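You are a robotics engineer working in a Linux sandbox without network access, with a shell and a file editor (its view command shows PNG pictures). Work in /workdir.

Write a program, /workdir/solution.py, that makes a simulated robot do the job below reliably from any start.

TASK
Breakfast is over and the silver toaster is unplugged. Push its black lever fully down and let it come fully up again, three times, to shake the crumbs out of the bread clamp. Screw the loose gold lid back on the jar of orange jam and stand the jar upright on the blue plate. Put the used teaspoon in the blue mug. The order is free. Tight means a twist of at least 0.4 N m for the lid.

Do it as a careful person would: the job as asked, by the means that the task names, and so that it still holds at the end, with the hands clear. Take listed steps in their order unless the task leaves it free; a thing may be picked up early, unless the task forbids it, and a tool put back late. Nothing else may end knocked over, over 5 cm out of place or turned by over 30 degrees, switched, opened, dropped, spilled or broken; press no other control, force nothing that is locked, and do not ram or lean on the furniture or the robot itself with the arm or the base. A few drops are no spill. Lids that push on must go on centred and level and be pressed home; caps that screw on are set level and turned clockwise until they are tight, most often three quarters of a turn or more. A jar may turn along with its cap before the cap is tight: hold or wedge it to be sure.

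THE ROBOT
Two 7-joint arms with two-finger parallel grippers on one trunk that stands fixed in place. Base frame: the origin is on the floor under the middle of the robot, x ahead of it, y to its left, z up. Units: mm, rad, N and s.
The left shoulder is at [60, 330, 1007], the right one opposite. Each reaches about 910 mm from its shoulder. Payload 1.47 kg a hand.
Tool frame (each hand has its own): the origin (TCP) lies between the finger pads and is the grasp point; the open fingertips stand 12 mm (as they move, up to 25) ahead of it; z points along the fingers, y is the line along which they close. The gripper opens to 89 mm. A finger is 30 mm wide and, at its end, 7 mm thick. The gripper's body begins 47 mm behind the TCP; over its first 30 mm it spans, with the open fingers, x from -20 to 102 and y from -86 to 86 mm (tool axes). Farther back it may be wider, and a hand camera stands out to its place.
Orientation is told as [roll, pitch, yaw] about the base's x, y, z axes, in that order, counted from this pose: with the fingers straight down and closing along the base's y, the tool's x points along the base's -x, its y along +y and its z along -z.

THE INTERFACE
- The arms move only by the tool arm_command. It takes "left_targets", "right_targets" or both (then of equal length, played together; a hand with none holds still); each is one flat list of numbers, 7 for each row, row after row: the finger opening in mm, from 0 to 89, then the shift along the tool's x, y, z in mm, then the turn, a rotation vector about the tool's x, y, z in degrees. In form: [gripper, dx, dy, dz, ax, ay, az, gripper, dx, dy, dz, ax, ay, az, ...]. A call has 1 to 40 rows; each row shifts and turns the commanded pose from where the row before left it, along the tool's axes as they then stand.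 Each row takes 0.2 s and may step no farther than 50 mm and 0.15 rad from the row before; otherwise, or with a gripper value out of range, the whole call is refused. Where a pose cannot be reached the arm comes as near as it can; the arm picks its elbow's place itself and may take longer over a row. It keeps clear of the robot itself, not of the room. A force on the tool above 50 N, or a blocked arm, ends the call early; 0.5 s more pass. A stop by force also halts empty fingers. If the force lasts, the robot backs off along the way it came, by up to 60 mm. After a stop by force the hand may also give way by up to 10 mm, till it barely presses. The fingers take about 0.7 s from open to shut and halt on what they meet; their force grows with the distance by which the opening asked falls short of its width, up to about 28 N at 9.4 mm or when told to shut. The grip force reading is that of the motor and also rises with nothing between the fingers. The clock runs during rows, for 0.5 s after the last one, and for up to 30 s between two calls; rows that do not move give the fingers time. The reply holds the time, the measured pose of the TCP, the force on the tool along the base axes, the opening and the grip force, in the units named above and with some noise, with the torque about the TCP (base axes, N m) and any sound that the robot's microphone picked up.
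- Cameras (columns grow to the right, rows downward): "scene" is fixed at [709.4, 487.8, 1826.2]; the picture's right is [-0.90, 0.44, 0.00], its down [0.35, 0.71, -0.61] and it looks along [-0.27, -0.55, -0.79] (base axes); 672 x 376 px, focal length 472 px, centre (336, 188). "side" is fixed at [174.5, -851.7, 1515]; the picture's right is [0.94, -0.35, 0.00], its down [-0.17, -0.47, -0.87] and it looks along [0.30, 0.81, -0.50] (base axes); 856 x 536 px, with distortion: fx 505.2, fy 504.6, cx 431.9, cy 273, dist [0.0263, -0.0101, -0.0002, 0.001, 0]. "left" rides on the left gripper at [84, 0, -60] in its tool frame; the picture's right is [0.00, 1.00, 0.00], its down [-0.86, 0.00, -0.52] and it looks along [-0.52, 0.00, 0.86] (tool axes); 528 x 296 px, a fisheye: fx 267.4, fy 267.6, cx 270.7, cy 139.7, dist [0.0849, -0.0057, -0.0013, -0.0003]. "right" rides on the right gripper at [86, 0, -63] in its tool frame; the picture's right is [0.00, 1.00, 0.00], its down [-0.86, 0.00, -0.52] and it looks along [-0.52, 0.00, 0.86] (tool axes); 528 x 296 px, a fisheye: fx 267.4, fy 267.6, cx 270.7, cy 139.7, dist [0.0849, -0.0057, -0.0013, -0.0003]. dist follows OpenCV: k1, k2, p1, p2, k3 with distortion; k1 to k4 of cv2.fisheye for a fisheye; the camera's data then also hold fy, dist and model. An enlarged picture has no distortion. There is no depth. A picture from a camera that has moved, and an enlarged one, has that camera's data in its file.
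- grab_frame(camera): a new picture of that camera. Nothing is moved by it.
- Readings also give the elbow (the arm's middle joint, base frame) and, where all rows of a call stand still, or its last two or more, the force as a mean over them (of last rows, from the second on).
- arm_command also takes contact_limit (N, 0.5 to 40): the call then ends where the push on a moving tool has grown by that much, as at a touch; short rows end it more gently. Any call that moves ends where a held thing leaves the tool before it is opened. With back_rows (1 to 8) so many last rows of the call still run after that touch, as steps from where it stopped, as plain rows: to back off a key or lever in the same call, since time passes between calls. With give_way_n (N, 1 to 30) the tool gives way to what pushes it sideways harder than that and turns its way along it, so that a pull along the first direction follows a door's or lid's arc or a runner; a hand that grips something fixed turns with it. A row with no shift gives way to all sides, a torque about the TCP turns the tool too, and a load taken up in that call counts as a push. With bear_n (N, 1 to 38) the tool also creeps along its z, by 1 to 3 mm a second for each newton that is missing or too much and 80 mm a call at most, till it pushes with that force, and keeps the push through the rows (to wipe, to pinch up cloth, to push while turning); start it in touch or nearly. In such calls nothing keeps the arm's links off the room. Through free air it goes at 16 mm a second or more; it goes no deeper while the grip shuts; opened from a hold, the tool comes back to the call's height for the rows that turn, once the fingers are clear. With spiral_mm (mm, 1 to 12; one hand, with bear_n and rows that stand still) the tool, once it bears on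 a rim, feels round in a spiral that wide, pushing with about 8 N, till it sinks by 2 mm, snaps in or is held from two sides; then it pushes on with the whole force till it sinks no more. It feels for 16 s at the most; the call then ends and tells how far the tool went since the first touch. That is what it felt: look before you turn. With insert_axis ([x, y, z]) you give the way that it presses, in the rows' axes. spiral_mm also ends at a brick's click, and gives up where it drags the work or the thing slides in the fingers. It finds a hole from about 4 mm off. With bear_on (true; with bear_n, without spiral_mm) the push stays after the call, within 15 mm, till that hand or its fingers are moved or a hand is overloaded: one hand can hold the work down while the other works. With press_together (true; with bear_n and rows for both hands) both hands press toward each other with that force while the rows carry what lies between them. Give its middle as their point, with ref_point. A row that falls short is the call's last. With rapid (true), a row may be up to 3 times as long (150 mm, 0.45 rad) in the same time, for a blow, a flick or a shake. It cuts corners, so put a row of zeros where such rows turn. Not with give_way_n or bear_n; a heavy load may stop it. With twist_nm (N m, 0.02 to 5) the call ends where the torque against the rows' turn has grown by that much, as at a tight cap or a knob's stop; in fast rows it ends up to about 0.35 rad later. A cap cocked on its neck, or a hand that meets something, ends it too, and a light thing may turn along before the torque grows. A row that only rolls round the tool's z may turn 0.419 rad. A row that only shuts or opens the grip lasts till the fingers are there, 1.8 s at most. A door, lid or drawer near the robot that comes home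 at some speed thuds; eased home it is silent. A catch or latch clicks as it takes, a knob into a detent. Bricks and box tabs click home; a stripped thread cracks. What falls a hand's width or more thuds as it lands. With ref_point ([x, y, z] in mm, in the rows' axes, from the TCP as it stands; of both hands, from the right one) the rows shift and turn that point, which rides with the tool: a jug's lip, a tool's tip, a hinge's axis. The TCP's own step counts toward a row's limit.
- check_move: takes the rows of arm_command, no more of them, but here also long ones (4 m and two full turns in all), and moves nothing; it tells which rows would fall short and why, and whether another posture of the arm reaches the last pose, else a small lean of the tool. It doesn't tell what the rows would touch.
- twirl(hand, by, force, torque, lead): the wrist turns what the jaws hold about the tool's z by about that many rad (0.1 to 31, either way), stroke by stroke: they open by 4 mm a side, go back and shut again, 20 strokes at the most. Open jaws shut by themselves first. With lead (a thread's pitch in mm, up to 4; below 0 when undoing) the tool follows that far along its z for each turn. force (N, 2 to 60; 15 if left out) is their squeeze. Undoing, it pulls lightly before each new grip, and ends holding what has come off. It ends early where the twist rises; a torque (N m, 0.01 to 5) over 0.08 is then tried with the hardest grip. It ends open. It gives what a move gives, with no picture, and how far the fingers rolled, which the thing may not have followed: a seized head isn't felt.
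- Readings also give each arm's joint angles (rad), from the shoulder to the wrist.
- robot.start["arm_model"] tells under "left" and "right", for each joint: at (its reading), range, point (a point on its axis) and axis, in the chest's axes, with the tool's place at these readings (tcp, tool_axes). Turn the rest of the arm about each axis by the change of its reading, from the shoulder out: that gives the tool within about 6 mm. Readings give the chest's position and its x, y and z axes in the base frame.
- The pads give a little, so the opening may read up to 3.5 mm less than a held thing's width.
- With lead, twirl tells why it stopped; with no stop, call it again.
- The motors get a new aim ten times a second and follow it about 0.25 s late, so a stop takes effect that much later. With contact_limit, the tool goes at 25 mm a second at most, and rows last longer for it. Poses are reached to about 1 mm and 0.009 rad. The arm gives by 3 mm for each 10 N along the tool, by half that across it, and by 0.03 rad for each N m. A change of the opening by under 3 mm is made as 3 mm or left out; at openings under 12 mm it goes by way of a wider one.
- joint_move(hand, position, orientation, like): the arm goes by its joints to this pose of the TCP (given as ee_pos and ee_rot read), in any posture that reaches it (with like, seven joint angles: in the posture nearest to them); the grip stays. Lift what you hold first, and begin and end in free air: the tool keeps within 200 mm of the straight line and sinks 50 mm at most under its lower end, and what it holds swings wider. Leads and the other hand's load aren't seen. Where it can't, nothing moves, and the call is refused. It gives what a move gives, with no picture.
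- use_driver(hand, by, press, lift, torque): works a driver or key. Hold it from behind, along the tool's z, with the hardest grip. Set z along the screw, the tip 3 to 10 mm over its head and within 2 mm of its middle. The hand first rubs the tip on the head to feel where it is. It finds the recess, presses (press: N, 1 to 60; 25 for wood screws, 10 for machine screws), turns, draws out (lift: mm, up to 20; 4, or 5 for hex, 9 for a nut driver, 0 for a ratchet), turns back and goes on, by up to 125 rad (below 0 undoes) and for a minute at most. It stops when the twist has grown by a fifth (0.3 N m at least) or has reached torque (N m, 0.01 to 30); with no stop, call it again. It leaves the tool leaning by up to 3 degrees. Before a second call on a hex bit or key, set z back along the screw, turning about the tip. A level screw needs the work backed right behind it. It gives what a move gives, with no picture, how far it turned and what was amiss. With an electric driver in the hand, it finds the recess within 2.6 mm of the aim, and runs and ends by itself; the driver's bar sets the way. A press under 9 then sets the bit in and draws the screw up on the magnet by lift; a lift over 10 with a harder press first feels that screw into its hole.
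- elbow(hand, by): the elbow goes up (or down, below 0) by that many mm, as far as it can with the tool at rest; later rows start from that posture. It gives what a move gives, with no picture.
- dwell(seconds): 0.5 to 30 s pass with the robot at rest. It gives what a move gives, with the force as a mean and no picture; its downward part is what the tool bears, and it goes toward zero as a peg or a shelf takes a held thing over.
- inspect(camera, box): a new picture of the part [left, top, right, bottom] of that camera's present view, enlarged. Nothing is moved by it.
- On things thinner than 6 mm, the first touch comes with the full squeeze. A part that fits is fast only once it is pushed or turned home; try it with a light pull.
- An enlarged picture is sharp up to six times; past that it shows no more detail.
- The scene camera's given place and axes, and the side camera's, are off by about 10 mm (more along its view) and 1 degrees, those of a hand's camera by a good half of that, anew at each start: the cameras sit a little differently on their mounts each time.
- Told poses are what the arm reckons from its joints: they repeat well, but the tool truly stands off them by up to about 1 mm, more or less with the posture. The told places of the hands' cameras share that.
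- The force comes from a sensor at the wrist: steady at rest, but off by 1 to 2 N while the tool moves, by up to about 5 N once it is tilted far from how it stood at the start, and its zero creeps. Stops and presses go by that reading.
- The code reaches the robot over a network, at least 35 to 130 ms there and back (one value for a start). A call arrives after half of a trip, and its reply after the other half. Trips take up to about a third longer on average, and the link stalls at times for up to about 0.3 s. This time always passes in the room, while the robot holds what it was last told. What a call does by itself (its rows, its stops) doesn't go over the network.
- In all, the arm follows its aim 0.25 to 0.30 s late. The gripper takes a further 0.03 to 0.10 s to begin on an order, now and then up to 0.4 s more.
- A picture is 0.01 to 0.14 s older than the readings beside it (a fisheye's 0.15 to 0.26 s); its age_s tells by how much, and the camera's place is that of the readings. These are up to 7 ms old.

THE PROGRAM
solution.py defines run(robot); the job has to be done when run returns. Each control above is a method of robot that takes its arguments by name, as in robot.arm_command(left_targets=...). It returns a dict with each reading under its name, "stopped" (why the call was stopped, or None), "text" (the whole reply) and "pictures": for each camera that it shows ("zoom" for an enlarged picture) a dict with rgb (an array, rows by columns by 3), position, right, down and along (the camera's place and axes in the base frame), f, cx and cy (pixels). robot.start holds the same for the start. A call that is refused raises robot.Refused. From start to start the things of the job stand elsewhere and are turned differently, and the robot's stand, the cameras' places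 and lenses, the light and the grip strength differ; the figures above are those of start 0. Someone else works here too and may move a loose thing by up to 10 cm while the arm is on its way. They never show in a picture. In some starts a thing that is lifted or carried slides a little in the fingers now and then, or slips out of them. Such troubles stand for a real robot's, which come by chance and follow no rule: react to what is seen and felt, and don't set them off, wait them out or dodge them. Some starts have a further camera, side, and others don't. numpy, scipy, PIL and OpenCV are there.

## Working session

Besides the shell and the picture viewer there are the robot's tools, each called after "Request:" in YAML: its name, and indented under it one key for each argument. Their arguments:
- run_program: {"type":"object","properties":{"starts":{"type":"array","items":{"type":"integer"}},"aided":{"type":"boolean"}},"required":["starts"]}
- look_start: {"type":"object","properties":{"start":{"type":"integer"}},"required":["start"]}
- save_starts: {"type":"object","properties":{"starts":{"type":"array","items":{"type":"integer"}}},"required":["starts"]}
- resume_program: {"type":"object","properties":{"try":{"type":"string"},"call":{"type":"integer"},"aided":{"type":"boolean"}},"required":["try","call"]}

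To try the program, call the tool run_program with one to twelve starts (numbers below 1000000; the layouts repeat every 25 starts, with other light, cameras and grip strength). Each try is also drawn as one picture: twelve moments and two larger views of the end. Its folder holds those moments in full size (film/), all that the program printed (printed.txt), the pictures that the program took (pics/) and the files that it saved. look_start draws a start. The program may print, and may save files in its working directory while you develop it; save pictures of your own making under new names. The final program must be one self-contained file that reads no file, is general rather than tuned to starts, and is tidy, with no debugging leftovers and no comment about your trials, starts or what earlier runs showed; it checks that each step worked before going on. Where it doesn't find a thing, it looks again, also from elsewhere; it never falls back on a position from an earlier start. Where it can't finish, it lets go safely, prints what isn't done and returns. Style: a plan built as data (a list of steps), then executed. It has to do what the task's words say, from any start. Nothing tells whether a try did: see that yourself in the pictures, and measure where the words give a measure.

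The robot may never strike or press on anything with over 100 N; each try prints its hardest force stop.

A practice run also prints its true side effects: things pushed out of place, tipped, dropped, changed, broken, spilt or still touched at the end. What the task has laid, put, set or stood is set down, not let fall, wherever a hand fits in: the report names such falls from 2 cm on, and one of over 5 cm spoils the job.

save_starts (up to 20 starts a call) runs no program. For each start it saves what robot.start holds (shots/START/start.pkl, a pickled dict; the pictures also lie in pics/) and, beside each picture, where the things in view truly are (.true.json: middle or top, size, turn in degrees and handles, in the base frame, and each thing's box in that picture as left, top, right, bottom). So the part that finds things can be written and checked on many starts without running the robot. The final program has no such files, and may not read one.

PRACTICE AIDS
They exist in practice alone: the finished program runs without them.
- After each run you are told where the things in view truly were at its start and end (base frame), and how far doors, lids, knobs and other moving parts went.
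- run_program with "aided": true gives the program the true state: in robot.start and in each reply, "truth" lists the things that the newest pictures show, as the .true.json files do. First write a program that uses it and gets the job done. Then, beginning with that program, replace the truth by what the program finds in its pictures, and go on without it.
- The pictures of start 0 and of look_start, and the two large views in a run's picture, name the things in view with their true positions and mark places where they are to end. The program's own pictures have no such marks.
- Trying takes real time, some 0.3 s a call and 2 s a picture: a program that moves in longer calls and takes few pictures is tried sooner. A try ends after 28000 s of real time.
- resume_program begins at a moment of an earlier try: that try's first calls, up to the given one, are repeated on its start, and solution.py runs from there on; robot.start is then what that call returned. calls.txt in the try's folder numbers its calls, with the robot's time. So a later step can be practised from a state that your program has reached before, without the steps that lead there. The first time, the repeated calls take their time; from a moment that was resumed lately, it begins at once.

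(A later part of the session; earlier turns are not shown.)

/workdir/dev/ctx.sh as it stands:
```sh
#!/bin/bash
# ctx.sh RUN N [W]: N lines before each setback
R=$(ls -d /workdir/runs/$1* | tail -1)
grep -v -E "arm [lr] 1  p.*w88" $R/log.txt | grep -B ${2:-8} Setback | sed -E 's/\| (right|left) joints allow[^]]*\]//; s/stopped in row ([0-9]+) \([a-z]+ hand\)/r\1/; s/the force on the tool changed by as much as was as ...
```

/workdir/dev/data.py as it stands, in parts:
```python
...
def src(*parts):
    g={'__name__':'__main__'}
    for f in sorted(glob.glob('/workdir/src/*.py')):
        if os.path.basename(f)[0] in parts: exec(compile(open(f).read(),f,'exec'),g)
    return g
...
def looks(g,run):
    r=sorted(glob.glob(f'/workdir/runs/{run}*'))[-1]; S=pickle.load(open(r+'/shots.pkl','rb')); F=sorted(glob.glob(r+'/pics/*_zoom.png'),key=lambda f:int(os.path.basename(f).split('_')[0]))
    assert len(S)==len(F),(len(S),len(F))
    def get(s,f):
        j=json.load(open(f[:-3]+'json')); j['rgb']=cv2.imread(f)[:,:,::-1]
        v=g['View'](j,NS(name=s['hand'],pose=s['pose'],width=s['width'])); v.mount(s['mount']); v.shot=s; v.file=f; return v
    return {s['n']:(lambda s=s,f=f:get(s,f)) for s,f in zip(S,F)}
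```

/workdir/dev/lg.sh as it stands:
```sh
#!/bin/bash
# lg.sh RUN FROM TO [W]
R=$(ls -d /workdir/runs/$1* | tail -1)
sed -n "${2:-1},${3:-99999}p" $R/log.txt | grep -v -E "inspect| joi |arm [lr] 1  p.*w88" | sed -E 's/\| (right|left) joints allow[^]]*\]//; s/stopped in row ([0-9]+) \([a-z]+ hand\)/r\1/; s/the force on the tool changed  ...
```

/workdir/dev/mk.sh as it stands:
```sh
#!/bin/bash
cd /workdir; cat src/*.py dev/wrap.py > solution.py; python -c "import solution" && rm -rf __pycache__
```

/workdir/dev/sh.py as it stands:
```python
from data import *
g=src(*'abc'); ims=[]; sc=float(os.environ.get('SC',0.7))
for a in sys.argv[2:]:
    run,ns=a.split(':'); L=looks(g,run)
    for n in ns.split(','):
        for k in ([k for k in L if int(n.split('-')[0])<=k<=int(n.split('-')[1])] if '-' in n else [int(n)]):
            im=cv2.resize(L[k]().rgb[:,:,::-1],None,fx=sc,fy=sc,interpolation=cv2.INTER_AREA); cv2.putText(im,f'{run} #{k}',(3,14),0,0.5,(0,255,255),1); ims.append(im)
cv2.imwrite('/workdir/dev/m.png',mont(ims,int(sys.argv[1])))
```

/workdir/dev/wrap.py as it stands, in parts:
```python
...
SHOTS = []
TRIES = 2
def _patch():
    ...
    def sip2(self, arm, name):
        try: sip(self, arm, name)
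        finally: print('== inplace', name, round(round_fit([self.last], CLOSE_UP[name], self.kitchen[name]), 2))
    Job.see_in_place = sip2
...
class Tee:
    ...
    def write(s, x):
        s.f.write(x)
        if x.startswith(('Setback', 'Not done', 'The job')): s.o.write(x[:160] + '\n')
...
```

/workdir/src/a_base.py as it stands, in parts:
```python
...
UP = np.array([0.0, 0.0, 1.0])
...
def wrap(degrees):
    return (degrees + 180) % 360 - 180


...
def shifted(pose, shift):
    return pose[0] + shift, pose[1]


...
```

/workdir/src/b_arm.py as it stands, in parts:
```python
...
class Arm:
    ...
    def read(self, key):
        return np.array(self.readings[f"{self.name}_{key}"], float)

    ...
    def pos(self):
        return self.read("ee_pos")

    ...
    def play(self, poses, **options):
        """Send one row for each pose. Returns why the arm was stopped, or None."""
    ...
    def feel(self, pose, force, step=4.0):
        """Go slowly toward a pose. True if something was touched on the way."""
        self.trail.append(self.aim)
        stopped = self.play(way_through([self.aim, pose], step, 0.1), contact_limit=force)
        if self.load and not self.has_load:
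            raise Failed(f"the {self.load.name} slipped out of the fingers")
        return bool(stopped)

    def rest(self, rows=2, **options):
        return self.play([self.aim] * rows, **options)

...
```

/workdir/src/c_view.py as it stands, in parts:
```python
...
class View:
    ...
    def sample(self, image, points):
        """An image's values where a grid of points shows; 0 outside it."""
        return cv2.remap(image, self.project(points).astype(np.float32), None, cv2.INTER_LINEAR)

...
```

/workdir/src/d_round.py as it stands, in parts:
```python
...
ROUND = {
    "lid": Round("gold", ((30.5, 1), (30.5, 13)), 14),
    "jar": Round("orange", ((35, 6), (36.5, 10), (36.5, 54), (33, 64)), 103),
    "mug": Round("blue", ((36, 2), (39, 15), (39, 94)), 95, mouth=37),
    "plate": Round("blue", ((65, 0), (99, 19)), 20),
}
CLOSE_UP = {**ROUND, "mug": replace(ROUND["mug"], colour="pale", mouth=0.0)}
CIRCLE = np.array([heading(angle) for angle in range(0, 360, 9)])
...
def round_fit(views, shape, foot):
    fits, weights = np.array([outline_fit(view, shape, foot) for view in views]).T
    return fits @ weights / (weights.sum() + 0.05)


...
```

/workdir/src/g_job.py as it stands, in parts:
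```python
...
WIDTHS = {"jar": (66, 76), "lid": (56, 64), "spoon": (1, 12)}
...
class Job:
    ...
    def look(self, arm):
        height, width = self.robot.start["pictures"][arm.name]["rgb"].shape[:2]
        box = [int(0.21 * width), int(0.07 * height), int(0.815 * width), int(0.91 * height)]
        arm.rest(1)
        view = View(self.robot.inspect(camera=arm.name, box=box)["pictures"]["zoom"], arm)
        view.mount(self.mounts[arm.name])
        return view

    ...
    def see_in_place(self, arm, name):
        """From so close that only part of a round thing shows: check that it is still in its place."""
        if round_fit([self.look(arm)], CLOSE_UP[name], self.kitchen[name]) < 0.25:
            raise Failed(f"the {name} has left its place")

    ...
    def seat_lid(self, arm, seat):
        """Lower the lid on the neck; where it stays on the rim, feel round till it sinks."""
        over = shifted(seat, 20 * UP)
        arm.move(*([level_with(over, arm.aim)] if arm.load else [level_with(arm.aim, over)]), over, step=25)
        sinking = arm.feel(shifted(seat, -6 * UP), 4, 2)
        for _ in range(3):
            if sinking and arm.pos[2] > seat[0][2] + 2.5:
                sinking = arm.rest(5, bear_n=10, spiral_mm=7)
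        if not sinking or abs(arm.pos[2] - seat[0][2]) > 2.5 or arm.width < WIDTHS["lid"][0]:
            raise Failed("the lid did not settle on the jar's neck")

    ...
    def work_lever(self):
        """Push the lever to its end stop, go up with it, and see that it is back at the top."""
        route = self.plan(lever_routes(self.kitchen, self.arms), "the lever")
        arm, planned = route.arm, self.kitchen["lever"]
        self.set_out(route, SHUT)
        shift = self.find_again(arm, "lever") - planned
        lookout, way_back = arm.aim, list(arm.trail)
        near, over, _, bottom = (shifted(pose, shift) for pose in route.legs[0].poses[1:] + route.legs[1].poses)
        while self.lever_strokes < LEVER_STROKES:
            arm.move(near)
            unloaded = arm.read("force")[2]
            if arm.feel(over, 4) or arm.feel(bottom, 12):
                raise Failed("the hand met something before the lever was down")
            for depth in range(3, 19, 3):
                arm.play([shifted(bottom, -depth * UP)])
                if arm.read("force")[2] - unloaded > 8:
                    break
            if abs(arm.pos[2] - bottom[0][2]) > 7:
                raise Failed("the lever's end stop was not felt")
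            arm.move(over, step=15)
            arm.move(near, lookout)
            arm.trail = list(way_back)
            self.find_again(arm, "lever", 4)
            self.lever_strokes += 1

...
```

Request:
run_program:
  starts: [0,1,2,3]
  aided: true

```text
start 0: the program ran to its end; ended at 711 s after 392 calls; force stops 0; side effects: none; picture: runs/014_start0/film.png
truly, at the start (base frame, mm): toaster lever middle [881.0, 70.0, 1041.0], slid to -0.0 (shut 0.0, open 76.0); apricot jam jar middle [552.0, -107.0, 966.0], turned 132.0 degrees; side plate top [470.0, 205.0, 921.0], turned -168.0 degrees; teaspoon middle [430.0, -412.0, 922.0], turned -80.0 degrees; mug blue top [713.0, -156.0, 922.0], turned 72.0 degrees; side plate middle [470.0, 205.0, 925.0], turned -168.0 degrees; lid middle [500.0, 20.0, 922.0], turned -90.0 degrees
truly, at the end (base frame, mm): toaster lever middle [881.0, 70.0, 1041.0], slid to -0.0 (shut 0.0, open 76.0); apricot jam jar middle [470.0, 205.0, 973.0], turned 152.0 degrees; side plate top [470.0, 205.0, 921.0], turned -168.0 degrees; teaspoon middle [428.0, -497.0, 922.0], turned -81.0 degrees; mug blue top [713.0, -156.0, 922.0], turned 72.0 degrees; third tripod leg middle [405.0, 585.0, 958.0], turned to 2.7 degrees (shut 0.0, open 52.0); lid middle [470.0, 205.0, 1021.0], turned 31.0 degrees; second tripod leg middle [408.0, 572.0, 928.0], turned to 2.2 degrees (shut 0.0, open 52.0); first tripod leg middle [404.0, 615.0, 930.0], turned to 7.7 degrees (shut 0.0, open 52.0)
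truly, parts that move: toaster lever slides from 0 (shut) to 76 (open) mm: -0 at the start, -0 to 76 on the way, -0 at the end; third tripod leg turns from 0 (shut) to 52 (open) degrees: 2.7 at the start, 2.7 to 2.7 on the way, 2.7 at the end; second tripod leg turns from 0 (shut) to 52 (open) degrees: 2.2 at the start, 2.2 to 2.2 on the way, 2.2 at the end; first tripod leg turns from 0 (shut) to 52 (open) degrees: 7.7 at the start, 7.7 to 7.7 on the way, 7.7 at the end; kettle lid turns from 0 (shut) to 82 (open) degrees: -0 at the start, -0 to -0 on the way, -0 at the end; kettle switch turns from 0 (shut) to 14 (open) degrees: 0 at the start, 0 to 0 on the way, 0 at the end; toaster browning dial turns from 0 (shut) to 250 (open) degrees: 100 at the start, 100 to 100 on the way, 100 at the end; toaster cancel button slides from 0 (shut) to 2 (open) mm: -0 at the start, -0 to -0 on the way, -0 at the end
Setback: the mug has left its place
Setback: the spoon is no longer where it was
Not done: put the teaspoon in the blue mug

start 1: the program ran to its end; ended at 849 s after 472 calls; force stops 0; side effects: none; picture: runs/014_start1/film.png
truly, at the start (base frame, mm): toaster lever middle [931.0, 120.0, 1041.0], slid to -0.0 (shut 0.0, open 76.0); apricot jam jar middle [691.0, 77.0, 966.0], turned -175.0 degrees; side plate top [524.0, 479.0, 921.0], turned -82.0 degrees; teaspoon middle [536.0, -97.0, 922.0], turned -64.0 degrees; mug blue top [617.0, -400.0, 922.0], turned -126.0 degrees; lid middle [550.0, 70.0, 922.0], turned -90.0 degrees
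truly, at the end (base frame, mm): toaster lever middle [931.0, 120.0, 1041.0], slid to -0.0 (shut 0.0, open 76.0); apricot jam jar middle [523.0, 478.0, 973.0], turned -137.0 degrees; side plate top [524.0, 479.0, 921.0], turned -82.0 degrees; teaspoon middle [536.0, -97.0, 922.0], turned -67.0 degrees; mug blue top [617.0, -400.0, 922.0], turned -126.0 degrees; lid middle [523.0, 478.0, 1021.0], turned 98.0 degrees; third tripod leg middle [455.0, 635.0, 958.0], turned to 2.7 degrees (shut 0.0, open 52.0); side plate middle [524.0, 479.0, 925.0], turned -82.0 degrees; second tripod leg middle [458.0, 622.0, 928.0], turned to 2.2 degrees (shut 0.0, open 52.0)
truly, parts that move: toaster lever slides from 0 (shut) to 76 (open) mm: -0 at the start, -0 to 76 on the way, -0 at the end; third tripod leg turns from 0 (shut) to 52 (open) degrees: 2.7 at the start, 2.7 to 2.7 on the way, 2.7 at the end; second tripod leg turns from 0 (shut) to 52 (open) degrees: 2.2 at the start, 2.2 to 2.2 on the way, 2.2 at the end; first tripod leg turns from 0 (shut) to 52 (open) degrees: 7.7 at the start, 7.7 to 7.7 on the way, 7.7 at the end; kettle switch turns from 0 (shut) to 14 (open) degrees: 0 at the start, 0 to 0 on the way, 0 at the end; kettle lid turns from 0 (shut) to 82 (open) degrees: -0 at the start, -0 to -0 on the way, -0 at the end; toaster browning dial turns from 0 (shut) to 250 (open) degrees: 100 at the start, 100 to 100 on the way, 100 at the end; toaster cancel button slides from 0 (shut) to 2 (open) mm: -0 at the start, -0 to -0 on the way, -0 at the end
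Setback: the mug has left its place
Setback: the mug has left its place
Not done: put the teaspoon in the blue mug

start 2: the program ran to its end; ended at 763 s after 449 calls; force stops 0; side effects: none; picture: runs/014_start2/film.png
truly, at the start (base frame, mm): toaster lever middle [831.0, 20.0, 1041.0], slid to -0.0 (shut 0.0, open 76.0); apricot jam jar middle [617.0, -96.0, 966.0], turned 20.0 degrees; side plate top [415.0, 163.0, 921.0], turned -13.0 degrees; teaspoon middle [462.0, -287.0, 922.0], turned 91.0 degrees; mug blue top [466.0, -477.0, 922.0], turned -139.0 degrees; side plate middle [415.0, 163.0, 925.0], turned -13.0 degrees; lid middle [450.0, -30.0, 922.0], turned -90.0 degrees; slice of bread middle [683.0, 214.0, 928.0]
truly, at the end (base frame, mm): toaster lever middle [831.0, 20.0, 1041.0], slid to -0.0 (shut 0.0, open 76.0); apricot jam jar middle [419.0, 162.0, 973.0], turned 52.0 degrees; side plate top [415.0, 163.0, 921.0], turned -13.0 degrees; teaspoon middle [417.0, -234.0, 922.0], turned 99.0 degrees; mug blue top [466.0, -477.0, 922.0], turned -139.0 degrees; third tripod leg middle [355.0, 535.0, 958.0], turned to 2.7 degrees (shut 0.0, open 52.0); mug middle [453.0, -489.0, 962.0], turned -139.0 degrees; second tripod leg middle [358.0, 522.0, 928.0], turned to 2.2 degrees (shut 0.0, open 52.0); first tripod leg middle [354.0, 565.0, 930.0], turned to 7.7 degrees (shut 0.0, open 52.0); lid middle [419.0, 162.0, 1021.0], turned 43.0 degrees; phone tripod middle [541.0, 560.0, 948.0], turned 97.0 degrees
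truly, parts that move: toaster lever slides from 0 (shut) to 76 (open) mm: -0 at the start, -0 to 76 on the way, -0 at the end; third tripod leg turns from 0 (shut) to 52 (open) degrees: 2.7 at the start, 2.7 to 2.7 on the way, 2.7 at the end; second tripod leg turns from 0 (shut) to 52 (open) degrees: 2.2 at the start, 2.2 to 2.2 on the way, 2.2 at the end; first tripod leg turns from 0 (shut) to 52 (open) degrees: 7.7 at the start, 7.7 to 7.7 on the way, 7.7 at the end; toaster browning dial turns from 0 (shut) to 250 (open) degrees: 100 at the start, 100 to 100 on the way, 100 at the end; kettle switch turns from 0 (shut) to 14 (open) degrees: 0 at the start, 0 to 0 on the way, 0 at the end; kettle lid turns from 0 (shut) to 82 (open) degrees: -0 at the start, -0 to -0 on the way, -0 at the end; toaster cancel button slides from 0 (shut) to 2 (open) mm: -0 at the start, -0 to -0 on the way, -0 at the end
Setback: the right arm was stopped: stopped in row 3 (right hand): the held thing left the tool; the commanded pose is now the measured one
Setback: the fingers missed the spoon
Setback: the mug has left its place
Not done: put the teaspoon in the blue mug

start 3: the program ran to its end; ended at 880 s after 477 calls; force stops 0; side effects: none; picture: runs/014_start3/film.png
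truly, at the start (base frame, mm): toaster lever middle [881.0, 70.0, 1041.0], slid to -0.0 (shut 0.0, open 76.0); apricot jam jar middle [464.0, 134.0, 966.0], turned -179.0 degrees; side plate top [491.0, 312.0, 921.0], turned 88.0 degrees; teaspoon middle [682.0, -100.0, 922.0], turned 78.0 degrees; mug blue top [472.0, -186.0, 922.0], turned -176.0 degrees; mug middle [454.0, -187.0, 962.0], turned -176.0 degrees; lid middle [500.0, 20.0, 922.0], turned -90.0 degrees; side plate middle [491.0, 312.0, 925.0], turned 88.0 degrees
truly, at the end (base frame, mm): toaster lever middle [881.0, 70.0, 1041.0], slid to -0.0 (shut 0.0, open 76.0); apricot jam jar middle [491.0, 312.0, 973.0], turned -155.0 degrees; side plate top [491.0, 312.0, 921.0], turned 88.0 degrees; teaspoon middle [682.0, -103.0, 922.0], turned 76.0 degrees; mug blue top [472.0, -186.0, 922.0], turned -176.0 degrees; lid middle [491.0, 312.0, 1021.0], turned -152.0 degrees; third tripod leg middle [405.0, 585.0, 958.0], turned to 2.7 degrees (shut 0.0, open 52.0); second tripod leg middle [408.0, 572.0, 928.0], turned to 2.2 degrees (shut 0.0, open 52.0); first tripod leg middle [404.0, 615.0, 930.0], turned to 7.7 degrees (shut 0.0, open 52.0); side plate middle [491.0, 312.0, 925.0], turned 88.0 degrees; mug middle [454.0, -187.0, 962.0], turned -176.0 degrees
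truly, parts that move: toaster lever slides from 0 (shut) to 76 (open) mm: -0 at the start, -0 to 76 on the way, -0 at the end; third tripod leg turns from 0 (shut) to 52 (open) degrees: 2.7 at the start, 2.7 to 2.7 on the way, 2.7 at the end; second tripod leg turns from 0 (shut) to 52 (open) degrees: 2.2 at the start, 2.2 to 2.2 on the way, 2.2 at the end; first tripod leg turns from 0 (shut) to 52 (open) degrees: 7.7 at the start, 7.7 to 7.7 on the way, 7.7 at the end; kettle lid turns from 0 (shut) to 82 (open) degrees: -0 at the start, -0 to -0 on the way, -0 at the end; kettle switch turns from 0 (shut) to 14 (open) degrees: 0 at the start, 0 to 0 on the way, 0 at the end; toaster browning dial turns from 0 (shut) to 250 (open) degrees: 100 at the start, 100 to 100 on the way, 100 at the end; toaster cancel button slides from 0 (shut) to 2 (open) mm: -0 at the start, -0 to -0 on the way, -0 at the end
Setback: the lid did not settle on the jar's neck
Setback: the right arm was stopped: stopped in row 2 (right hand): the held thing left the tool; the commanded pose is now the measured one
Setback: the mug has left its place
Not done: put the teaspoon in the blue mug
```

```bash
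cd /workdir; dev/ctx.sh 014_start2 7 170; echo; dev/ctx.sh 014_start3 7 170; for i in 0 1; do grep -B5 "inplace mug" runs/014_start$i/log.txt | sed -E 's/\| (right|left) joints allow[^]]*\]//' | cut -c1-150; done; grep -h "inplace" runs/014*/log.txt | sort | tr '\n' ' '
```

```text
#152 inspect right
== near lid [617.5,-98.0,1006.2] err [0.5,-0.0]
#153 274s arm r 14 {'contact_limit': 4} p[616.8,-98.9,994.9] F[0.3,0.0,-0.2] T[0.02,0.04,0.03] w88.7  
#155 inspect right
== inplace lid 0.81
#156 277s arm r 1  p[616.5,-97.9,995.3] F[-0.2,0.0,-0.5] T[0.04,-0.03,0.03] w71.6  
#157 278s arm r 3  p[616.7,-98.4,1036.6] F[0.1,0.5,1.2] T[0.05,-0.13,0.02] w61.2 STOP r3: the held thing left the tool
Setback: the right arm was stopped: r3: the held thing left the tool
--
== near spoon [463.0,-287.8,914.2] err [1.0,-0.8]
#329 572s arm r 14 {'contact_limit': 4} p[463.5,-310.6,942.4] F[0.1,-0.1,0.0] T[0.02,0.02,0.01] w49.7  
#330 572s arm r 1  p[464.4,-311.4,945.6] F[0.1,-0.2,-0.5] T[0.05,0.03,0.0] w49.7  
#331 573s arm r 1  p[463.9,-312.0,945.5] F[0.1,-0.2,-0.6] T[0.05,0.02,0.0] w21.6  
#332 575s arm r 7 {'contact_limit': 3} p[464.3,-311.1,941.7] F[-0.1,-0.3,0.5] T[0.07,0.04,0.01] w21.6 STOP r6: touch
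#333 576s arm r 1  p[464.2,-311.3,942.7] F[0.1,-0.4,-0.1] T[0.07,0.02,0.01] w21.6  
#334 577s arm r 1  p[464.2,-311.3,942.7] F[0.0,-0.3,-0.1] T[0.06,0.0,0.01] w0.0  
Setback: the fingers missed the spoon
--
#398 inspect right
== near mug [467.8,-478.3,914.2] err [1.8,-1.3]
#399 680s arm r 9  p[479.2,-504.0,1126.4] F[-0.9,1.1,-0.2] T[-0.09,-0.11,0.06] w7.9  
#400 688s arm r 40 {'contact_limit': 2} p[470.1,-483.2,1017.1] F[-1.4,1.6,0.1] T[-0.09,-0.1,0.05] w7.9 STOP r40: touch
#401 689s arm r 1  p[470.2,-483.3,1017.3] F[-1.2,1.5,0.1] T[-0.07,-0.08,0.04] w7.9  
#402 inspect right
== inplace mug 0.24
Setback: the mug has left its place

#67 inspect right
== inplace jar 0.63
#68 134s arm r 1  p[461.9,129.5,972.3] F[-0.5,-0.2,0.0] T[-0.02,0.06,-0.04] w71.6  
#69 136s arm l 4  p[464.6,134.6,1064.5] F[0.1,-0.2,0.2] T[0.02,0.01,0.01] w60.0  
#70 137s arm l 1  p[464.5,135.0,1052.5] F[0.0,-0.4,0.4] T[0.05,0.0,0.01] w60.0  
#71 139s arm l 13 {'contact_limit': 4} p[464.5,134.5,1040.1] F[0.1,-0.9,0.0] T[0.01,0.02,0.01] w60.0 STOP r9: touch
#72 157s arm l 5 {'bear_n': 10,'spiral_mm': 7} p[465.7,130.8,1033.0] F[0.9,1.3,7.3] T[0.0,-0.03,-0.01] w60.0   the left tool went since the first touch: [1.6,-3.5,-0.1]
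Setback: the lid did not settle on the jar's neck
--
#359 673s arm r 14 {'contact_limit': 4} p[675.2,-125.8,945.2] F[0.6,0.1,0.9] T[-0.03,0.1,0.05] w50.0  
#360 674s arm r 1  p[675.3,-126.3,948.5] F[0.7,0.5,0.0] T[-0.05,0.1,0.04] w50.0  
#361 675s arm r 1  p[675.3,-126.3,948.5] F[0.7,0.2,-0.1] T[-0.01,0.1,0.04] w22.0  
#362 677s arm r 7 {'contact_limit': 3} p[675.6,-126.4,943.3] F[0.5,0.3,0.7] T[-0.06,0.1,0.04] w22.0 STOP r6: touch
#363 678s arm r 1  p[675.4,-126.2,944.1] F[0.4,0.2,0.0] T[-0.02,0.06,0.04] w22.0  
#364 679s arm r 1  p[675.5,-126.1,944.3] F[0.5,0.5,0.6] T[-0.07,0.06,0.03] w8.0  
#365 680s arm r 2  p[675.2,-126.0,964.9] F[0.6,0.4,-0.1] T[-0.04,0.08,0.04] w0.0 STOP r2: the held thing left the tool
Setback: the right arm was stopped: r2: the held thing left the tool
--
#426 inspect right
== near mug [472.5,-185.5,914.6] err [0.5,0.5]
#427 786s arm r 9  p[498.0,-197.9,1127.4] F[0.5,0.0,0.1] T[0.03,0.08,-0.02] w8.0  
#428 795s arm r 40 {'contact_limit': 2} p[477.4,-187.7,1016.0] F[0.4,0.2,0.0] T[0.0,0.06,-0.04] w8.0 STOP r40: touch
#429 796s arm r 1  p[477.4,-187.7,1016.0] F[0.3,0.0,0.1] T[0.03,0.07,-0.02] w8.0  
#430 inspect right
== inplace mug 0.24
Setback: the mug has left its place
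== near mug [712.4, -153.8, 914.9] err [-0.6, 2.2]
#297 536s arm r 9  p[725.2, -128.8, 1129.0] F[0.1, -0.1, 0.1] T[-0.01, 0.03, 0.06] w8.4  
#298 544s arm r 40 {'contact_limit': 2} p[715.2, -147.5, 1019.4] F[0.2, -0.2, -0.3] T[0.03, 0.03, 0.07] w8.4 STOP stopped in row 40 (right hand): the 
#299 545s arm r 1  p[715.3, -147.5, 1019.8] F[0.0, -0.3, -0.2] T[0.02, 0.02, 0.06] w8.4  
#300 inspect right
== inplace mug 0.24
== near mug [619.6, -399.0, 913.3] err [2.6, 1.0]
#347 617s arm r 9  p[641.7, -381.4, 1126.2] F[-0.4, -0.5, -0.9] T[0.08, -0.11, 0.03] w7.9  
#348 625s arm r 40 {'contact_limit': 2} p[624.3, -394.3, 1019.2] F[-0.6, -0.4, -1.1] T[0.09, -0.14, 0.02] w7.9 STOP stopped in row 39 (right hand): th
#349 626s arm r 1  p[624.4, -394.4, 1019.3] F[-0.7, -0.5, -1.0] T[0.1, -0.14, 0.03] w7.9  
#350 inspect right
== inplace mug 0.05
--
#421 754s arm r 9  p[642.3, -379.6, 1128.0] F[-0.5, -0.2, -0.9] T[0.05, -0.11, 0.0] w7.9  
#422 755s arm r 1  p[641.7, -383.3, 1126.7] F[-0.8, -0.2, -1.0] T[0.05, -0.16, -0.03] w7.9  
#423 763s arm r 40 {'contact_limit': 2} p[624.7, -395.8, 1017.6] F[-1.8, -0.8, -0.3] T[0.05, -0.15, -0.02] w7.9 STOP stopped in row 40 (right hand): t
#424 764s arm r 1  p[624.8, -395.6, 1017.9] F[-2.1, -0.6, 0.0] T[0.02, -0.13, -0.03] w7.9  
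#425 inspect right
== inplace mug 0.04
== inplace jar 0.49 == inplace jar 0.59 == inplace jar 0.6 == inplace jar 0.61 == inplace jar 0.61 == inplace jar 0.63 == inplace lid 0.41 == inplace lid 0.51 == inplace lid 0.63 == inplace lid 0.79 == inplace lid 0.79 == inplace lid 0.8 == inplace lid 0.8 == inplace lid 0.81 == inplace lid 0.81 == inplace lid 0.84 == inplace mug 0.04 == inplace mug 0.05 == inplace mug 0.24 == inplace mug 0.24 == inplace mug 0.24 
```

```bash
cd /workdir/dev && python sh.py 4 014_start0:296,300 014_start1:346,350 014_start2:398,402 014_start3:426,430; cd ..; dev/lg.sh 014_start2 | grep -A12 "^#157 " | cut -c1-150;  dev/lg.sh 014_start2 | grep -A10 "^#157 " -A 40 | grep -A8 SURVEY; grep "inplace lid 0.[45]" runs/014*/log.txt -n
```

```text
#157 278s arm r 3  p[616.7,-98.4,1036.6] F[0.1,0.5,1.2] T[0.05,-0.13,0.02] w61.2 STOP r3: the held thing left the tool
Setback: the right arm was stopped: r3: the held thing left the tool
#160 281s arm r 2  p[598.8,-105.8,1087.2] F[-0.1,-0.3,-1.1] T[0.08,-0.08,0.03] w88.7  
#161 282s arm r 4  p[599.0,-106.4,1189.5] F[0.2,-0.7,-0.4] T[0.1,0.01,0.05] w88.7  
== SURVEY level 914.2 bowl 91 handle 216
==     plate [416.6,162.1,914.2] err [1.6,-0.9]
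==     mug [466.6,-477.2,914.2] err [0.6,-0.2]
==     lever [712.6,20.0,1076.2] err [0.6,0.0]
==     spoon [463.6,-286.7,914.2] err [1.6,0.3]
==     jar [617.4,-98.0,914.2] err [0.4,0.0]
==     lid [617.4,-98.0,1006.2] err [0.4,0.0]
== STEP stand the jar on the blue plate
#198 347s arm r 4  p[580.7,-113.7,1103.9] F[0.4,0.1,-0.3] T[0.01,0.07,0.0] w88.7  
== SURVEY level 914.2 bowl 91 handle 216
==     plate [416.6,162.1,914.2] err [1.6,-0.9]
==     mug [466.6,-477.2,914.2] err [0.6,-0.2]
==     lever [712.6,20.0,1076.2] err [0.6,0.0]
==     spoon [463.6,-286.7,914.2] err [1.6,0.3]
==     jar [617.4,-98.0,914.2] err [0.4,0.0]
==     lid [617.4,-98.0,1006.2] err [0.4,0.0]
== STEP stand the jar on the blue plate
#198 347s arm r 4  p[580.7,-113.7,1103.9] F[0.4,0.1,-0.3] T[0.01,0.07,0.0] w88.7  
--
== SURVEY level 914.2 bowl 91 handle 216
==     plate [415.9,162.8,914.2] err [0.9,-0.2]
==     mug [466.7,-476.9,914.2] err [0.7,0.1]
==     lever [712.4,20.0,1076.2] err [0.4,0.0]
==     spoon [463.5,-287.8,914.2] err [1.5,-0.8]
==     lid [418.6,159.6,1012.2] err [-0.4,-2.4]
==     jar [418.6,159.6,920.2] err [-0.4,-2.4]
== STEP push the toaster's lever down three times
#249 437s arm l 1  p[299.6,430.4,1279.6] F[-0.7,-0.4,-0.2] T[0.07,-0.09,-0.01] w0.0  
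runs/014_start2/log.txt:251:== inplace lid 0.41
runs/014_start3/log.txt:282:== inplace lid 0.51
```

View /workdir/dev/m.png

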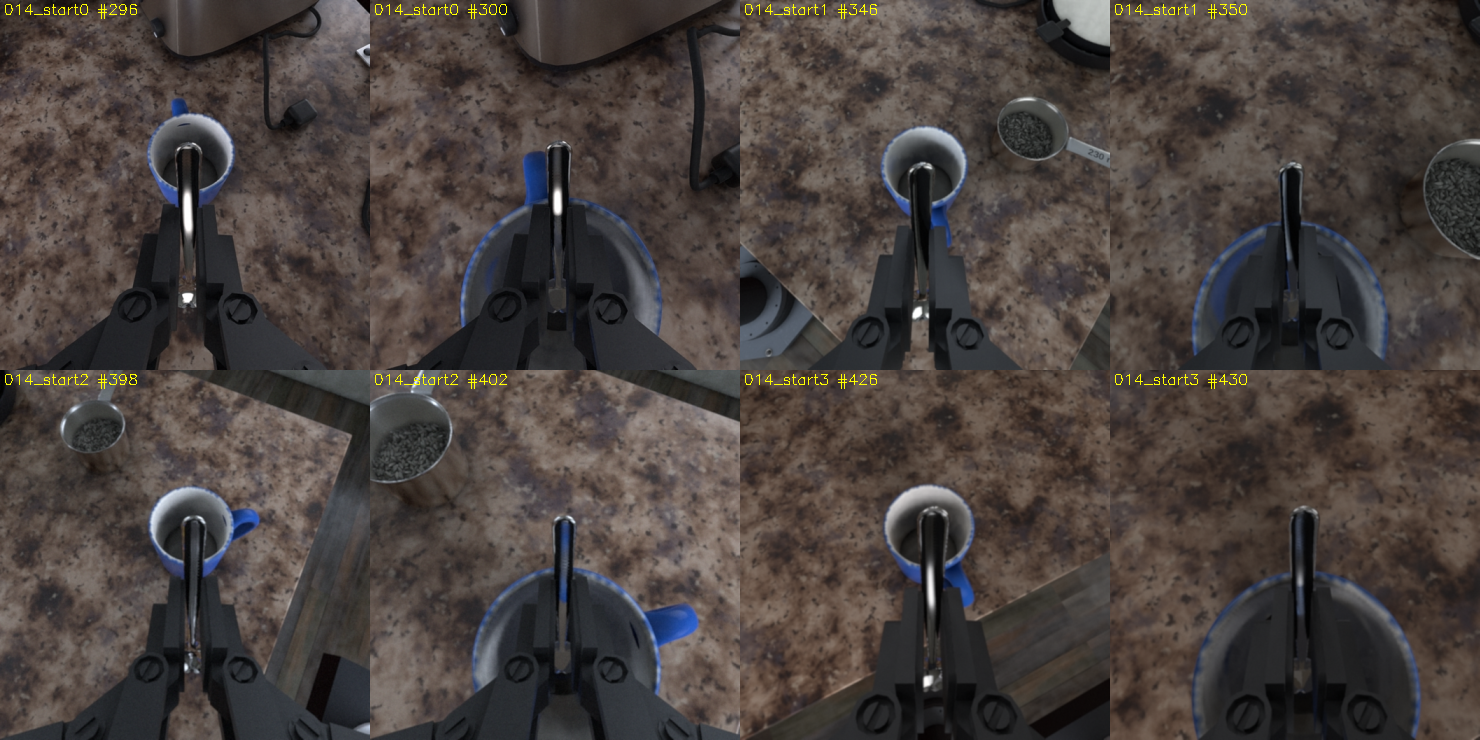

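```bash
cd /workdir && python - <<'E'
def sub(f,a,b):
    s=open(f).read(); assert a in s,(f,a); open(f,'w').write(s.replace(a,b))
s=open('src/d_round.py').read()
s+='''

def rim_fit(view, foot):
    """The share of the mug's rim that shows against the counter, seen from just above it."""
    rings = foot + ROUND["mug"].height * UP + np.array([35.0, 46.0])[:, None, None] * CIRCLE
    inside, outside = view.sample(view.colours["pale"], rings)
    return np.mean(inside - outside)
'''
open('src/d_round.py','w').write(s)
f='src/g_job.py'
sub(f,'''        if round_fit([self.look(arm)], CLOSE_UP[name], self.kitchen[name]) < 0.25:
''','''        view, foot = self.look(arm), self.kitchen[name]
        if (rim_fit(view, foot) if name == "mug" else round_fit([view], ROUND[name], foot)) < 0.22:
''')
sub(f,'''        sinking = arm.feel(shifted(seat, -6 * UP), 4, 2)
        for _ in range(3):
            if sinking and arm.pos[2] > seat[0][2] + 2.5:
                sinking = arm.rest(5, bear_n=10, spiral_mm=7)
        if not sinking or abs(arm.pos[2] - seat[0][2]) > 2.5 or arm.width < WIDTHS["lid"][0]:
''','''        unloaded = arm.read("force")
        arm.feel(shifted(seat, -12 * UP), 9, 2)
        for _ in range(3):
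            if arm.pos[2] > seat[0][2] + 2.5:
                arm.rest(5, bear_n=10, spiral_mm=7)
                arm.ease(unloaded)
        if abs(arm.pos[2] - seat[0][2]) > 2.5 or arm.width < WIDTHS["lid"][0]:
''')
sub('src/b_arm.py','''    def rest(self''','''    def ease(self, unloaded):
        """Give way till the force on the tool is about the unloaded one."""
        for _ in range(4):
            push = self.read("force") - unloaded
            if np.linalg.norm(push) > 2:
                self.play([shifted(self.aim, 0.5 * push)])
        self.aim = self.pose

    def rest(self''')
f='dev/wrap.py'
sub(f,"round(round_fit([self.last], CLOSE_UP[name], self.kitchen[name]), 2)","round(rim_fit(self.last, self.kitchen[name]) if name == 'mug' else round_fit([self.last], ROUND[name], self.kitchen[name]), 2)")
sub(f,"TRIES = 2","TRIES = 4")
E
cat > dev/t_mug2.py <<'E'
from data import *
g=src(*'abcdef')
for run,n in (('014_start0',300),('014_start1',350),('014_start2',402),('014_start3',430)):
    v=looks(g,run)[n](); c=v.shot['kitchen'][1]['mug']
    print(np.array([g['rim_fit'](v,c+d) for d in([0,0,0],[4,0,0],[-4,0,0],[0,4,0],[0,-4,0],[30,0,0],[0,30,0],[-60,0,0],[0,-80,0])]))
E
cd dev; python t_mug2.py; ./mk.sh; grep -n "inplace mug" -B3 ../runs/014_start0/log.txt | cut -c1-30; sed -n '296,304p' ../runs/014_start0/calls.txt
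```

```text
[ 0.65  0.66  0.59  0.67  0.57  0.04  0.14 -0.   -0.08]
[ 0.65  0.55  0.63  0.54  0.63  0.2   0.18 -0.02 -0.06]
[ 0.66  0.67  0.62  0.59  0.68  0.07  0.06  0.01 -0.1 ]
[ 0.65  0.68  0.58  0.61  0.64  0.22  0.05 -0.15 -0.12]
356-#298 544s arm r 40 {'conta
357-#299 545s arm r 1  p[715.3
358-#300 inspect right
359:== inplace mug 0.24
296 533.1 s inspect
297 535.6 s arm_command
298 544.4 s arm_command
299 545.2 s arm_command
300 545.3 s inspect
301 546.2 s arm_command
302 548.5 s arm_command
303 550.9 s arm_command
304 554.1 s arm_command
```

```bash
cd /workdir && sed -i 's/ROUND\[name\], foot)) < 0.22:/ROUND[name], foot)) < 0.3:/' src/g_job.py && dev/mk.sh
```

```text
(no output)
```

Request:
run_program:
  starts: [4,5,6,7,8,9]
  aided: true

```text
start 4: the program ran to its end; ended at 600 s after 338 calls; force stops 0; side effects: none; picture: runs/015_start4/film.png
truly, at the start (base frame, mm): toaster lever middle [831.0, 120.0, 1041.0], slid to -0.0 (shut 0.0, open 76.0); apricot jam jar middle [556.0, -75.0, 966.0], turned -38.0 degrees; side plate top [421.0, 359.0, 921.0], turned -83.0 degrees; teaspoon middle [468.0, -240.0, 922.0], turned 147.0 degrees; mug blue top [738.0, -223.0, 922.0], turned -89.0 degrees; lid middle [450.0, 70.0, 922.0], turned -90.0 degrees; side plate middle [421.0, 359.0, 925.0], turned -83.0 degrees
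truly, at the end (base frame, mm): toaster lever middle [831.0, 120.0, 1041.0], slid to -0.0 (shut 0.0, open 76.0); apricot jam jar middle [421.0, 360.0, 973.0], turned 5.0 degrees; side plate top [421.0, 359.0, 921.0], turned -83.0 degrees; teaspoon middle [752.0, -231.0, 982.0], turned 141.0 degrees; mug blue top [738.0, -223.0, 922.0], turned -88.0 degrees; lid middle [421.0, 360.0, 1021.0], turned -29.0 degrees; side plate middle [421.0, 359.0, 925.0], turned -83.0 degrees; third tripod leg middle [355.0, 635.0, 958.0], turned to 2.7 degrees (shut 0.0, open 52.0); second tripod leg middle [358.0, 622.0, 928.0], turned to 2.2 degrees (shut 0.0, open 52.0); first tripod leg middle [354.0, 665.0, 930.0], turned to 7.7 degrees (shut 0.0, open 52.0)
truly, parts that move: toaster lever slides from 0 (shut) to 76 (open) mm: -0 at the start, -0 to 76 on the way, -0 at the end; third tripod leg turns from 0 (shut) to 52 (open) degrees: 2.7 at the start, 2.7 to 2.7 on the way, 2.7 at the end; second tripod leg turns from 0 (shut) to 52 (open) degrees: 2.2 at the start, 2.2 to 2.2 on the way, 2.2 at the end; first tripod leg turns from 0 (shut) to 52 (open) degrees: 7.7 at the start, 7.7 to 7.7 on the way, 7.7 at the end; kettle switch turns from 0 (shut) to 14 (open) degrees: 0 at the start, 0 to 0 on the way, 0 at the end; kettle lid turns from 0 (shut) to 82 (open) degrees: -0 at the start, -0 to -0 on the way, -0 at the end; toaster browning dial turns from 0 (shut) to 250 (open) degrees: 100 at the start, 100 to 100 on the way, 100 at the end; toaster cancel button slides from 0 (shut) to 2 (open) mm: -0 at the start, -0 to -0 on the way, -0 at the end
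The job is done.

start 5: the program ran to its end; ended at 717 s after 388 calls; force stops 0; side effects: none; picture: runs/015_start5/film.png
truly, at the start (base frame, mm): toaster lever middle [881.0, 120.0, 1041.0], slid to -0.0 (shut 0.0, open 76.0); apricot jam jar middle [709.0, 53.0, 966.0], turned 57.0 degrees; side plate top [509.0, 466.0, 921.0], turned -6.0 degrees; teaspoon middle [411.0, -63.0, 922.0], turned 63.0 degrees; mug blue top [733.0, -250.0, 922.0], turned 82.0 degrees; lid middle [500.0, 70.0, 922.0], turned -90.0 degrees
truly, at the end (base frame, mm): toaster lever middle [881.0, 120.0, 1041.0], slid to -0.0 (shut 0.0, open 76.0); apricot jam jar middle [510.0, 468.0, 973.0], turned 94.0 degrees; side plate top [509.0, 466.0, 921.0], turned -6.0 degrees; teaspoon middle [746.0, -261.0, 983.0], turned 140.0 degrees; mug blue top [734.0, -250.0, 922.0], turned 80.0 degrees; lid middle [510.0, 468.0, 1021.0], turned 66.0 degrees; third tripod leg middle [405.0, 635.0, 958.0], turned to 2.7 degrees (shut 0.0, open 52.0); second tripod leg middle [408.0, 622.0, 928.0], turned to 2.2 degrees (shut 0.0, open 52.0); side plate middle [509.0, 466.0, 925.0], turned -6.0 degrees; first tripod leg middle [404.0, 665.0, 930.0], turned to 7.7 degrees (shut 0.0, open 52.0)
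truly, parts that move: toaster lever slides from 0 (shut) to 76 (open) mm: -0 at the start, -0 to 76 on the way, -0 at the end; third tripod leg turns from 0 (shut) to 52 (open) degrees: 2.7 at the start, 2.7 to 2.7 on the way, 2.7 at the end; second tripod leg turns from 0 (shut) to 52 (open) degrees: 2.2 at the start, 2.2 to 2.2 on the way, 2.2 at the end; first tripod leg turns from 0 (shut) to 52 (open) degrees: 7.7 at the start, 7.7 to 7.7 on the way, 7.7 at the end; kettle switch turns from 0 (shut) to 14 (open) degrees: 0 at the start, 0 to 0 on the way, 0 at the end; kettle lid turns from 0 (shut) to 82 (open) degrees: -0 at the start, -0 to -0 on the way, -0 at the end; toaster browning dial turns from 0 (shut) to 250 (open) degrees: 100 at the start, 100 to 100 on the way, 100 at the end; toaster cancel button slides from 0 (shut) to 2 (open) mm: -0 at the start, -0 to -0 on the way, -0 at the end
The job is done.

start 6: the program ran to its end; ended at 760 s after 400 calls; force stops 0; side effects: none; picture: runs/015_start6/film.png
truly, at the start (base frame, mm): toaster lever middle [881.0, 170.0, 1041.0], slid to -0.0 (shut 0.0, open 76.0); apricot jam jar middle [676.0, 17.0, 966.0], turned 38.0 degrees; side plate top [465.0, 307.0, 921.0], turned 163.0 degrees; teaspoon middle [419.0, -210.0, 922.0], turned 95.0 degrees; mug blue top [561.0, -340.0, 922.0], turned 111.0 degrees; lid middle [500.0, 120.0, 922.0], turned -90.0 degrees; side plate middle [465.0, 307.0, 925.0], turned 163.0 degrees
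truly, at the end (base frame, mm): toaster lever middle [881.0, 170.0, 1041.0], slid to -0.0 (shut 0.0, open 76.0); apricot jam jar middle [467.0, 306.0, 973.0], turned 61.0 degrees; side plate top [465.0, 307.0, 921.0], turned 163.0 degrees; teaspoon middle [575.0, -353.0, 983.0], turned 136.0 degrees; mug blue top [562.0, -343.0, 922.0], turned 116.0 degrees; lid middle [467.0, 306.0, 1021.0], turned -16.0 degrees; side plate middle [465.0, 307.0, 925.0], turned 163.0 degrees; third tripod leg middle [405.0, 685.0, 958.0], turned to 2.7 degrees (shut 0.0, open 52.0); mug middle [554.0, -327.0, 962.0], turned 116.0 degrees; second tripod leg middle [408.0, 672.0, 928.0], turned to 2.2 degrees (shut 0.0, open 52.0)
truly, parts that move: toaster lever slides from 0 (shut) to 76 (open) mm: -0 at the start, -0 to 76 on the way, -0 at the end; third tripod leg turns from 0 (shut) to 52 (open) degrees: 2.7 at the start, 2.7 to 2.7 on the way, 2.7 at the end; second tripod leg turns from 0 (shut) to 52 (open) degrees: 2.2 at the start, 2.2 to 2.2 on the way, 2.2 at the end; kettle switch turns from 0 (shut) to 14 (open) degrees: 0 at the start, 0 to 0 on the way, 0 at the end; kettle lid turns from 0 (shut) to 82 (open) degrees: -0 at the start, -0 to -0 on the way, -0 at the end; toaster browning dial turns from 0 (shut) to 250 (open) degrees: 100 at the start, 100 to 100 on the way, 100 at the end; toaster cancel button slides from 0 (shut) to 2 (open) mm: -0 at the start, -0 to -0 on the way, -0 at the end; kitchen scale tare button slides from 0 (shut) to 2 (open) mm: -0 at the start, -0 to -0 on the way, -0 at the end
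The job is done.

start 7: the program ran to its end; ended at 614 s after 342 calls; force stops 0; side effects: none; picture: runs/015_start7/film.png
truly, at the start (base frame, mm): toaster lever middle [881.0, 70.0, 1041.0], slid to -0.0 (shut 0.0, open 76.0); apricot jam jar middle [631.0, -138.0, 966.0], turned 99.0 degrees; side plate top [466.0, 256.0, 921.0], turned 18.0 degrees; teaspoon middle [446.0, -305.0, 922.0], turned 123.0 degrees; mug blue top [579.0, -367.0, 922.0], turned 13.0 degrees; lid middle [500.0, 20.0, 922.0], turned -90.0 degrees; side plate middle [466.0, 256.0, 925.0], turned 18.0 degrees; mug middle [596.0, -363.0, 962.0], turned 13.0 degrees
truly, at the end (base frame, mm): toaster lever middle [881.0, 70.0, 1041.0], slid to -0.0 (shut 0.0, open 76.0); apricot jam jar middle [468.0, 258.0, 973.0], turned 136.0 degrees; side plate top [466.0, 256.0, 921.0], turned 18.0 degrees; teaspoon middle [589.0, -385.0, 982.0], turned 124.0 degrees; mug blue top [582.0, -371.0, 922.0], turned 4.0 degrees; lid middle [468.0, 258.0, 1021.0], turned 47.0 degrees; third tripod leg middle [405.0, 585.0, 958.0], turned to 2.7 degrees (shut 0.0, open 52.0); second tripod leg middle [408.0, 572.0, 928.0], turned to 2.2 degrees (shut 0.0, open 52.0); first tripod leg middle [404.0, 615.0, 930.0], turned to 7.7 degrees (shut 0.0, open 52.0); side plate middle [466.0, 256.0, 925.0], turned 18.0 degrees; mug middle [600.0, -370.0, 962.0], turned 4.0 degrees
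truly, parts that move: toaster lever slides from 0 (shut) to 76 (open) mm: -0 at the start, -0 to 76 on the way, -0 at the end; third tripod leg turns from 0 (shut) to 52 (open) degrees: 2.7 at the start, 2.7 to 2.7 on the way, 2.7 at the end; second tripod leg turns from 0 (shut) to 52 (open) degrees: 2.2 at the start, 2.2 to 2.2 on the way, 2.2 at the end; first tripod leg turns from 0 (shut) to 52 (open) degrees: 7.7 at the start, 7.7 to 7.7 on the way, 7.7 at the end; kettle lid turns from 0 (shut) to 82 (open) degrees: -0 at the start, -0 to -0 on the way, -0 at the end; kettle switch turns from 0 (shut) to 14 (open) degrees: 0 at the start, 0 to 0 on the way, 0 at the end; toaster browning dial turns from 0 (shut) to 250 (open) degrees: 100 at the start, 100 to 100 on the way, 100 at the end; toaster cancel button slides from 0 (shut) to 2 (open) mm: -0 at the start, -0 to -0 on the way, -0 at the end
The job is done.

start 8: the program ran to its end; ended at 822 s after 464 calls; force stops 0; side effects: none; picture: runs/015_start8/film.png
truly, at the start (base frame, mm): toaster lever middle [881.0, 70.0, 1041.0], slid to -0.0 (shut 0.0, open 76.0); apricot jam jar middle [666.0, -13.0, 966.0], turned 25.0 degrees; side plate top [467.0, 298.0, 921.0], turned 102.0 degrees; teaspoon middle [600.0, -375.0, 922.0], turned -158.0 degrees; mug blue top [629.0, -209.0, 922.0], turned -150.0 degrees; lid middle [500.0, 20.0, 922.0], turned -90.0 degrees; side plate middle [467.0, 298.0, 925.0], turned 102.0 degrees; mug middle [613.0, -218.0, 962.0], turned -150.0 degrees
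truly, at the end (base frame, mm): toaster lever middle [881.0, 70.0, 1041.0], slid to -0.0 (shut 0.0, open 76.0); apricot jam jar middle [470.0, 298.0, 973.0], turned 45.0 degrees; side plate top [467.0, 298.0, 921.0], turned 102.0 degrees; teaspoon middle [635.0, -196.0, 982.0], turned -124.0 degrees; mug blue top [629.0, -209.0, 922.0], turned -149.0 degrees; lid middle [470.0, 298.0, 1021.0], turned 101.0 degrees; third tripod leg middle [405.0, 585.0, 958.0], turned to 2.7 degrees (shut 0.0, open 52.0); second tripod leg middle [408.0, 572.0, 928.0], turned to 2.2 degrees (shut 0.0, open 52.0); first tripod leg middle [404.0, 615.0, 930.0], turned to 7.7 degrees (shut 0.0, open 52.0); side plate middle [467.0, 298.0, 925.0], turned 102.0 degrees
truly, parts that move: toaster lever slides from 0 (shut) to 76 (open) mm: -0 at the start, -0 to 76 on the way, -0 at the end; third tripod leg turns from 0 (shut) to 52 (open) degrees: 2.7 at the start, 2.7 to 2.7 on the way, 2.7 at the end; second tripod leg turns from 0 (shut) to 52 (open) degrees: 2.2 at the start, 2.2 to 2.2 on the way, 2.2 at the end; first tripod leg turns from 0 (shut) to 52 (open) degrees: 7.7 at the start, 7.7 to 7.7 on the way, 7.7 at the end; kettle lid turns from 0 (shut) to 82 (open) degrees: -0 at the start, -0 to -0 on the way, -0 at the end; kettle switch turns from 0 (shut) to 14 (open) degrees: 0 at the start, 0 to 0 on the way, 0 at the end; toaster browning dial turns from 0 (shut) to 250 (open) degrees: 100 at the start, 100 to 100 on the way, 100 at the end; toaster cancel button slides from 0 (shut) to 2 (open) mm: -0 at the start, -0 to -0 on the way, -0 at the end
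Setback: the spoon did not reach the mug's bottom
The job is done.

start 9: the program ran to its end; ended at 667 s after 386 calls; force stops 0; side effects: none; picture: runs/015_start9/film.png
truly, at the start (base frame, mm): toaster lever middle [831.0, 120.0, 1041.0], slid to -0.0 (shut 0.0, open 76.0); apricot jam jar middle [734.0, -139.0, 966.0], turned 176.0 degrees; side plate top [421.0, 356.0, 921.0], turned -162.0 degrees; teaspoon middle [386.0, -181.0, 922.0], turned -68.0 degrees; mug blue top [572.0, -248.0, 922.0], turned 28.0 degrees; third tripod leg middle [355.0, 635.0, 958.0], turned to 2.7 degrees (shut 0.0, open 52.0); second tripod leg middle [358.0, 622.0, 928.0], turned to 2.2 degrees (shut 0.0, open 52.0); first tripod leg middle [354.0, 665.0, 930.0], turned to 7.7 degrees (shut 0.0, open 52.0); side plate middle [421.0, 356.0, 925.0], turned -162.0 degrees; mug middle [588.0, -240.0, 962.0], turned 28.0 degrees; phone tripod middle [541.0, 660.0, 948.0], turned 97.0 degrees
truly, at the end (base frame, mm): toaster lever middle [831.0, 120.0, 1041.0], slid to -0.0 (shut 0.0, open 76.0); apricot jam jar middle [424.0, 355.0, 973.0], turned -122.0 degrees; side plate top [421.0, 356.0, 921.0], turned -162.0 degrees; teaspoon middle [581.0, -234.0, 983.0], turned -125.0 degrees; mug blue top [572.0, -248.0, 922.0], turned 28.0 degrees; lid middle [424.0, 355.0, 1021.0], turned 56.0 degrees; side plate middle [421.0, 356.0, 925.0], turned -162.0 degrees; third tripod leg middle [355.0, 635.0, 958.0], turned to 2.7 degrees (shut 0.0, open 52.0); second tripod leg middle [358.0, 622.0, 928.0], turned to 2.2 degrees (shut 0.0, open 52.0); first tripod leg middle [354.0, 665.0, 930.0], turned to 7.7 degrees (shut 0.0, open 52.0)
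truly, parts that move: toaster lever slides from 0 (shut) to 76 (open) mm: -0 at the start, -0 to 76 on the way, -0 at the end; third tripod leg turns from 0 (shut) to 52 (open) degrees: 2.7 at the start, 2.7 to 2.7 on the way, 2.7 at the end; second tripod leg turns from 0 (shut) to 52 (open) degrees: 2.2 at the start, 2.2 to 2.2 on the way, 2.2 at the end; first tripod leg turns from 0 (shut) to 52 (open) degrees: 7.7 at the start, 7.7 to 7.7 on the way, 7.7 at the end; kettle switch turns from 0 (shut) to 14 (open) degrees: 0 at the start, 0 to 0 on the way, 0 at the end; kettle lid turns from 0 (shut) to 82 (open) degrees: -0 at the start, -0 to -0 on the way, -0 at the end; toaster browning dial turns from 0 (shut) to 250 (open) degrees: 100 at the start, 100 to 100 on the way, 100 at the end; toaster cancel button slides from 0 (shut) to 2 (open) mm: -0 at the start, -0 to -0 on the way, -0 at the end
The job is done.
```

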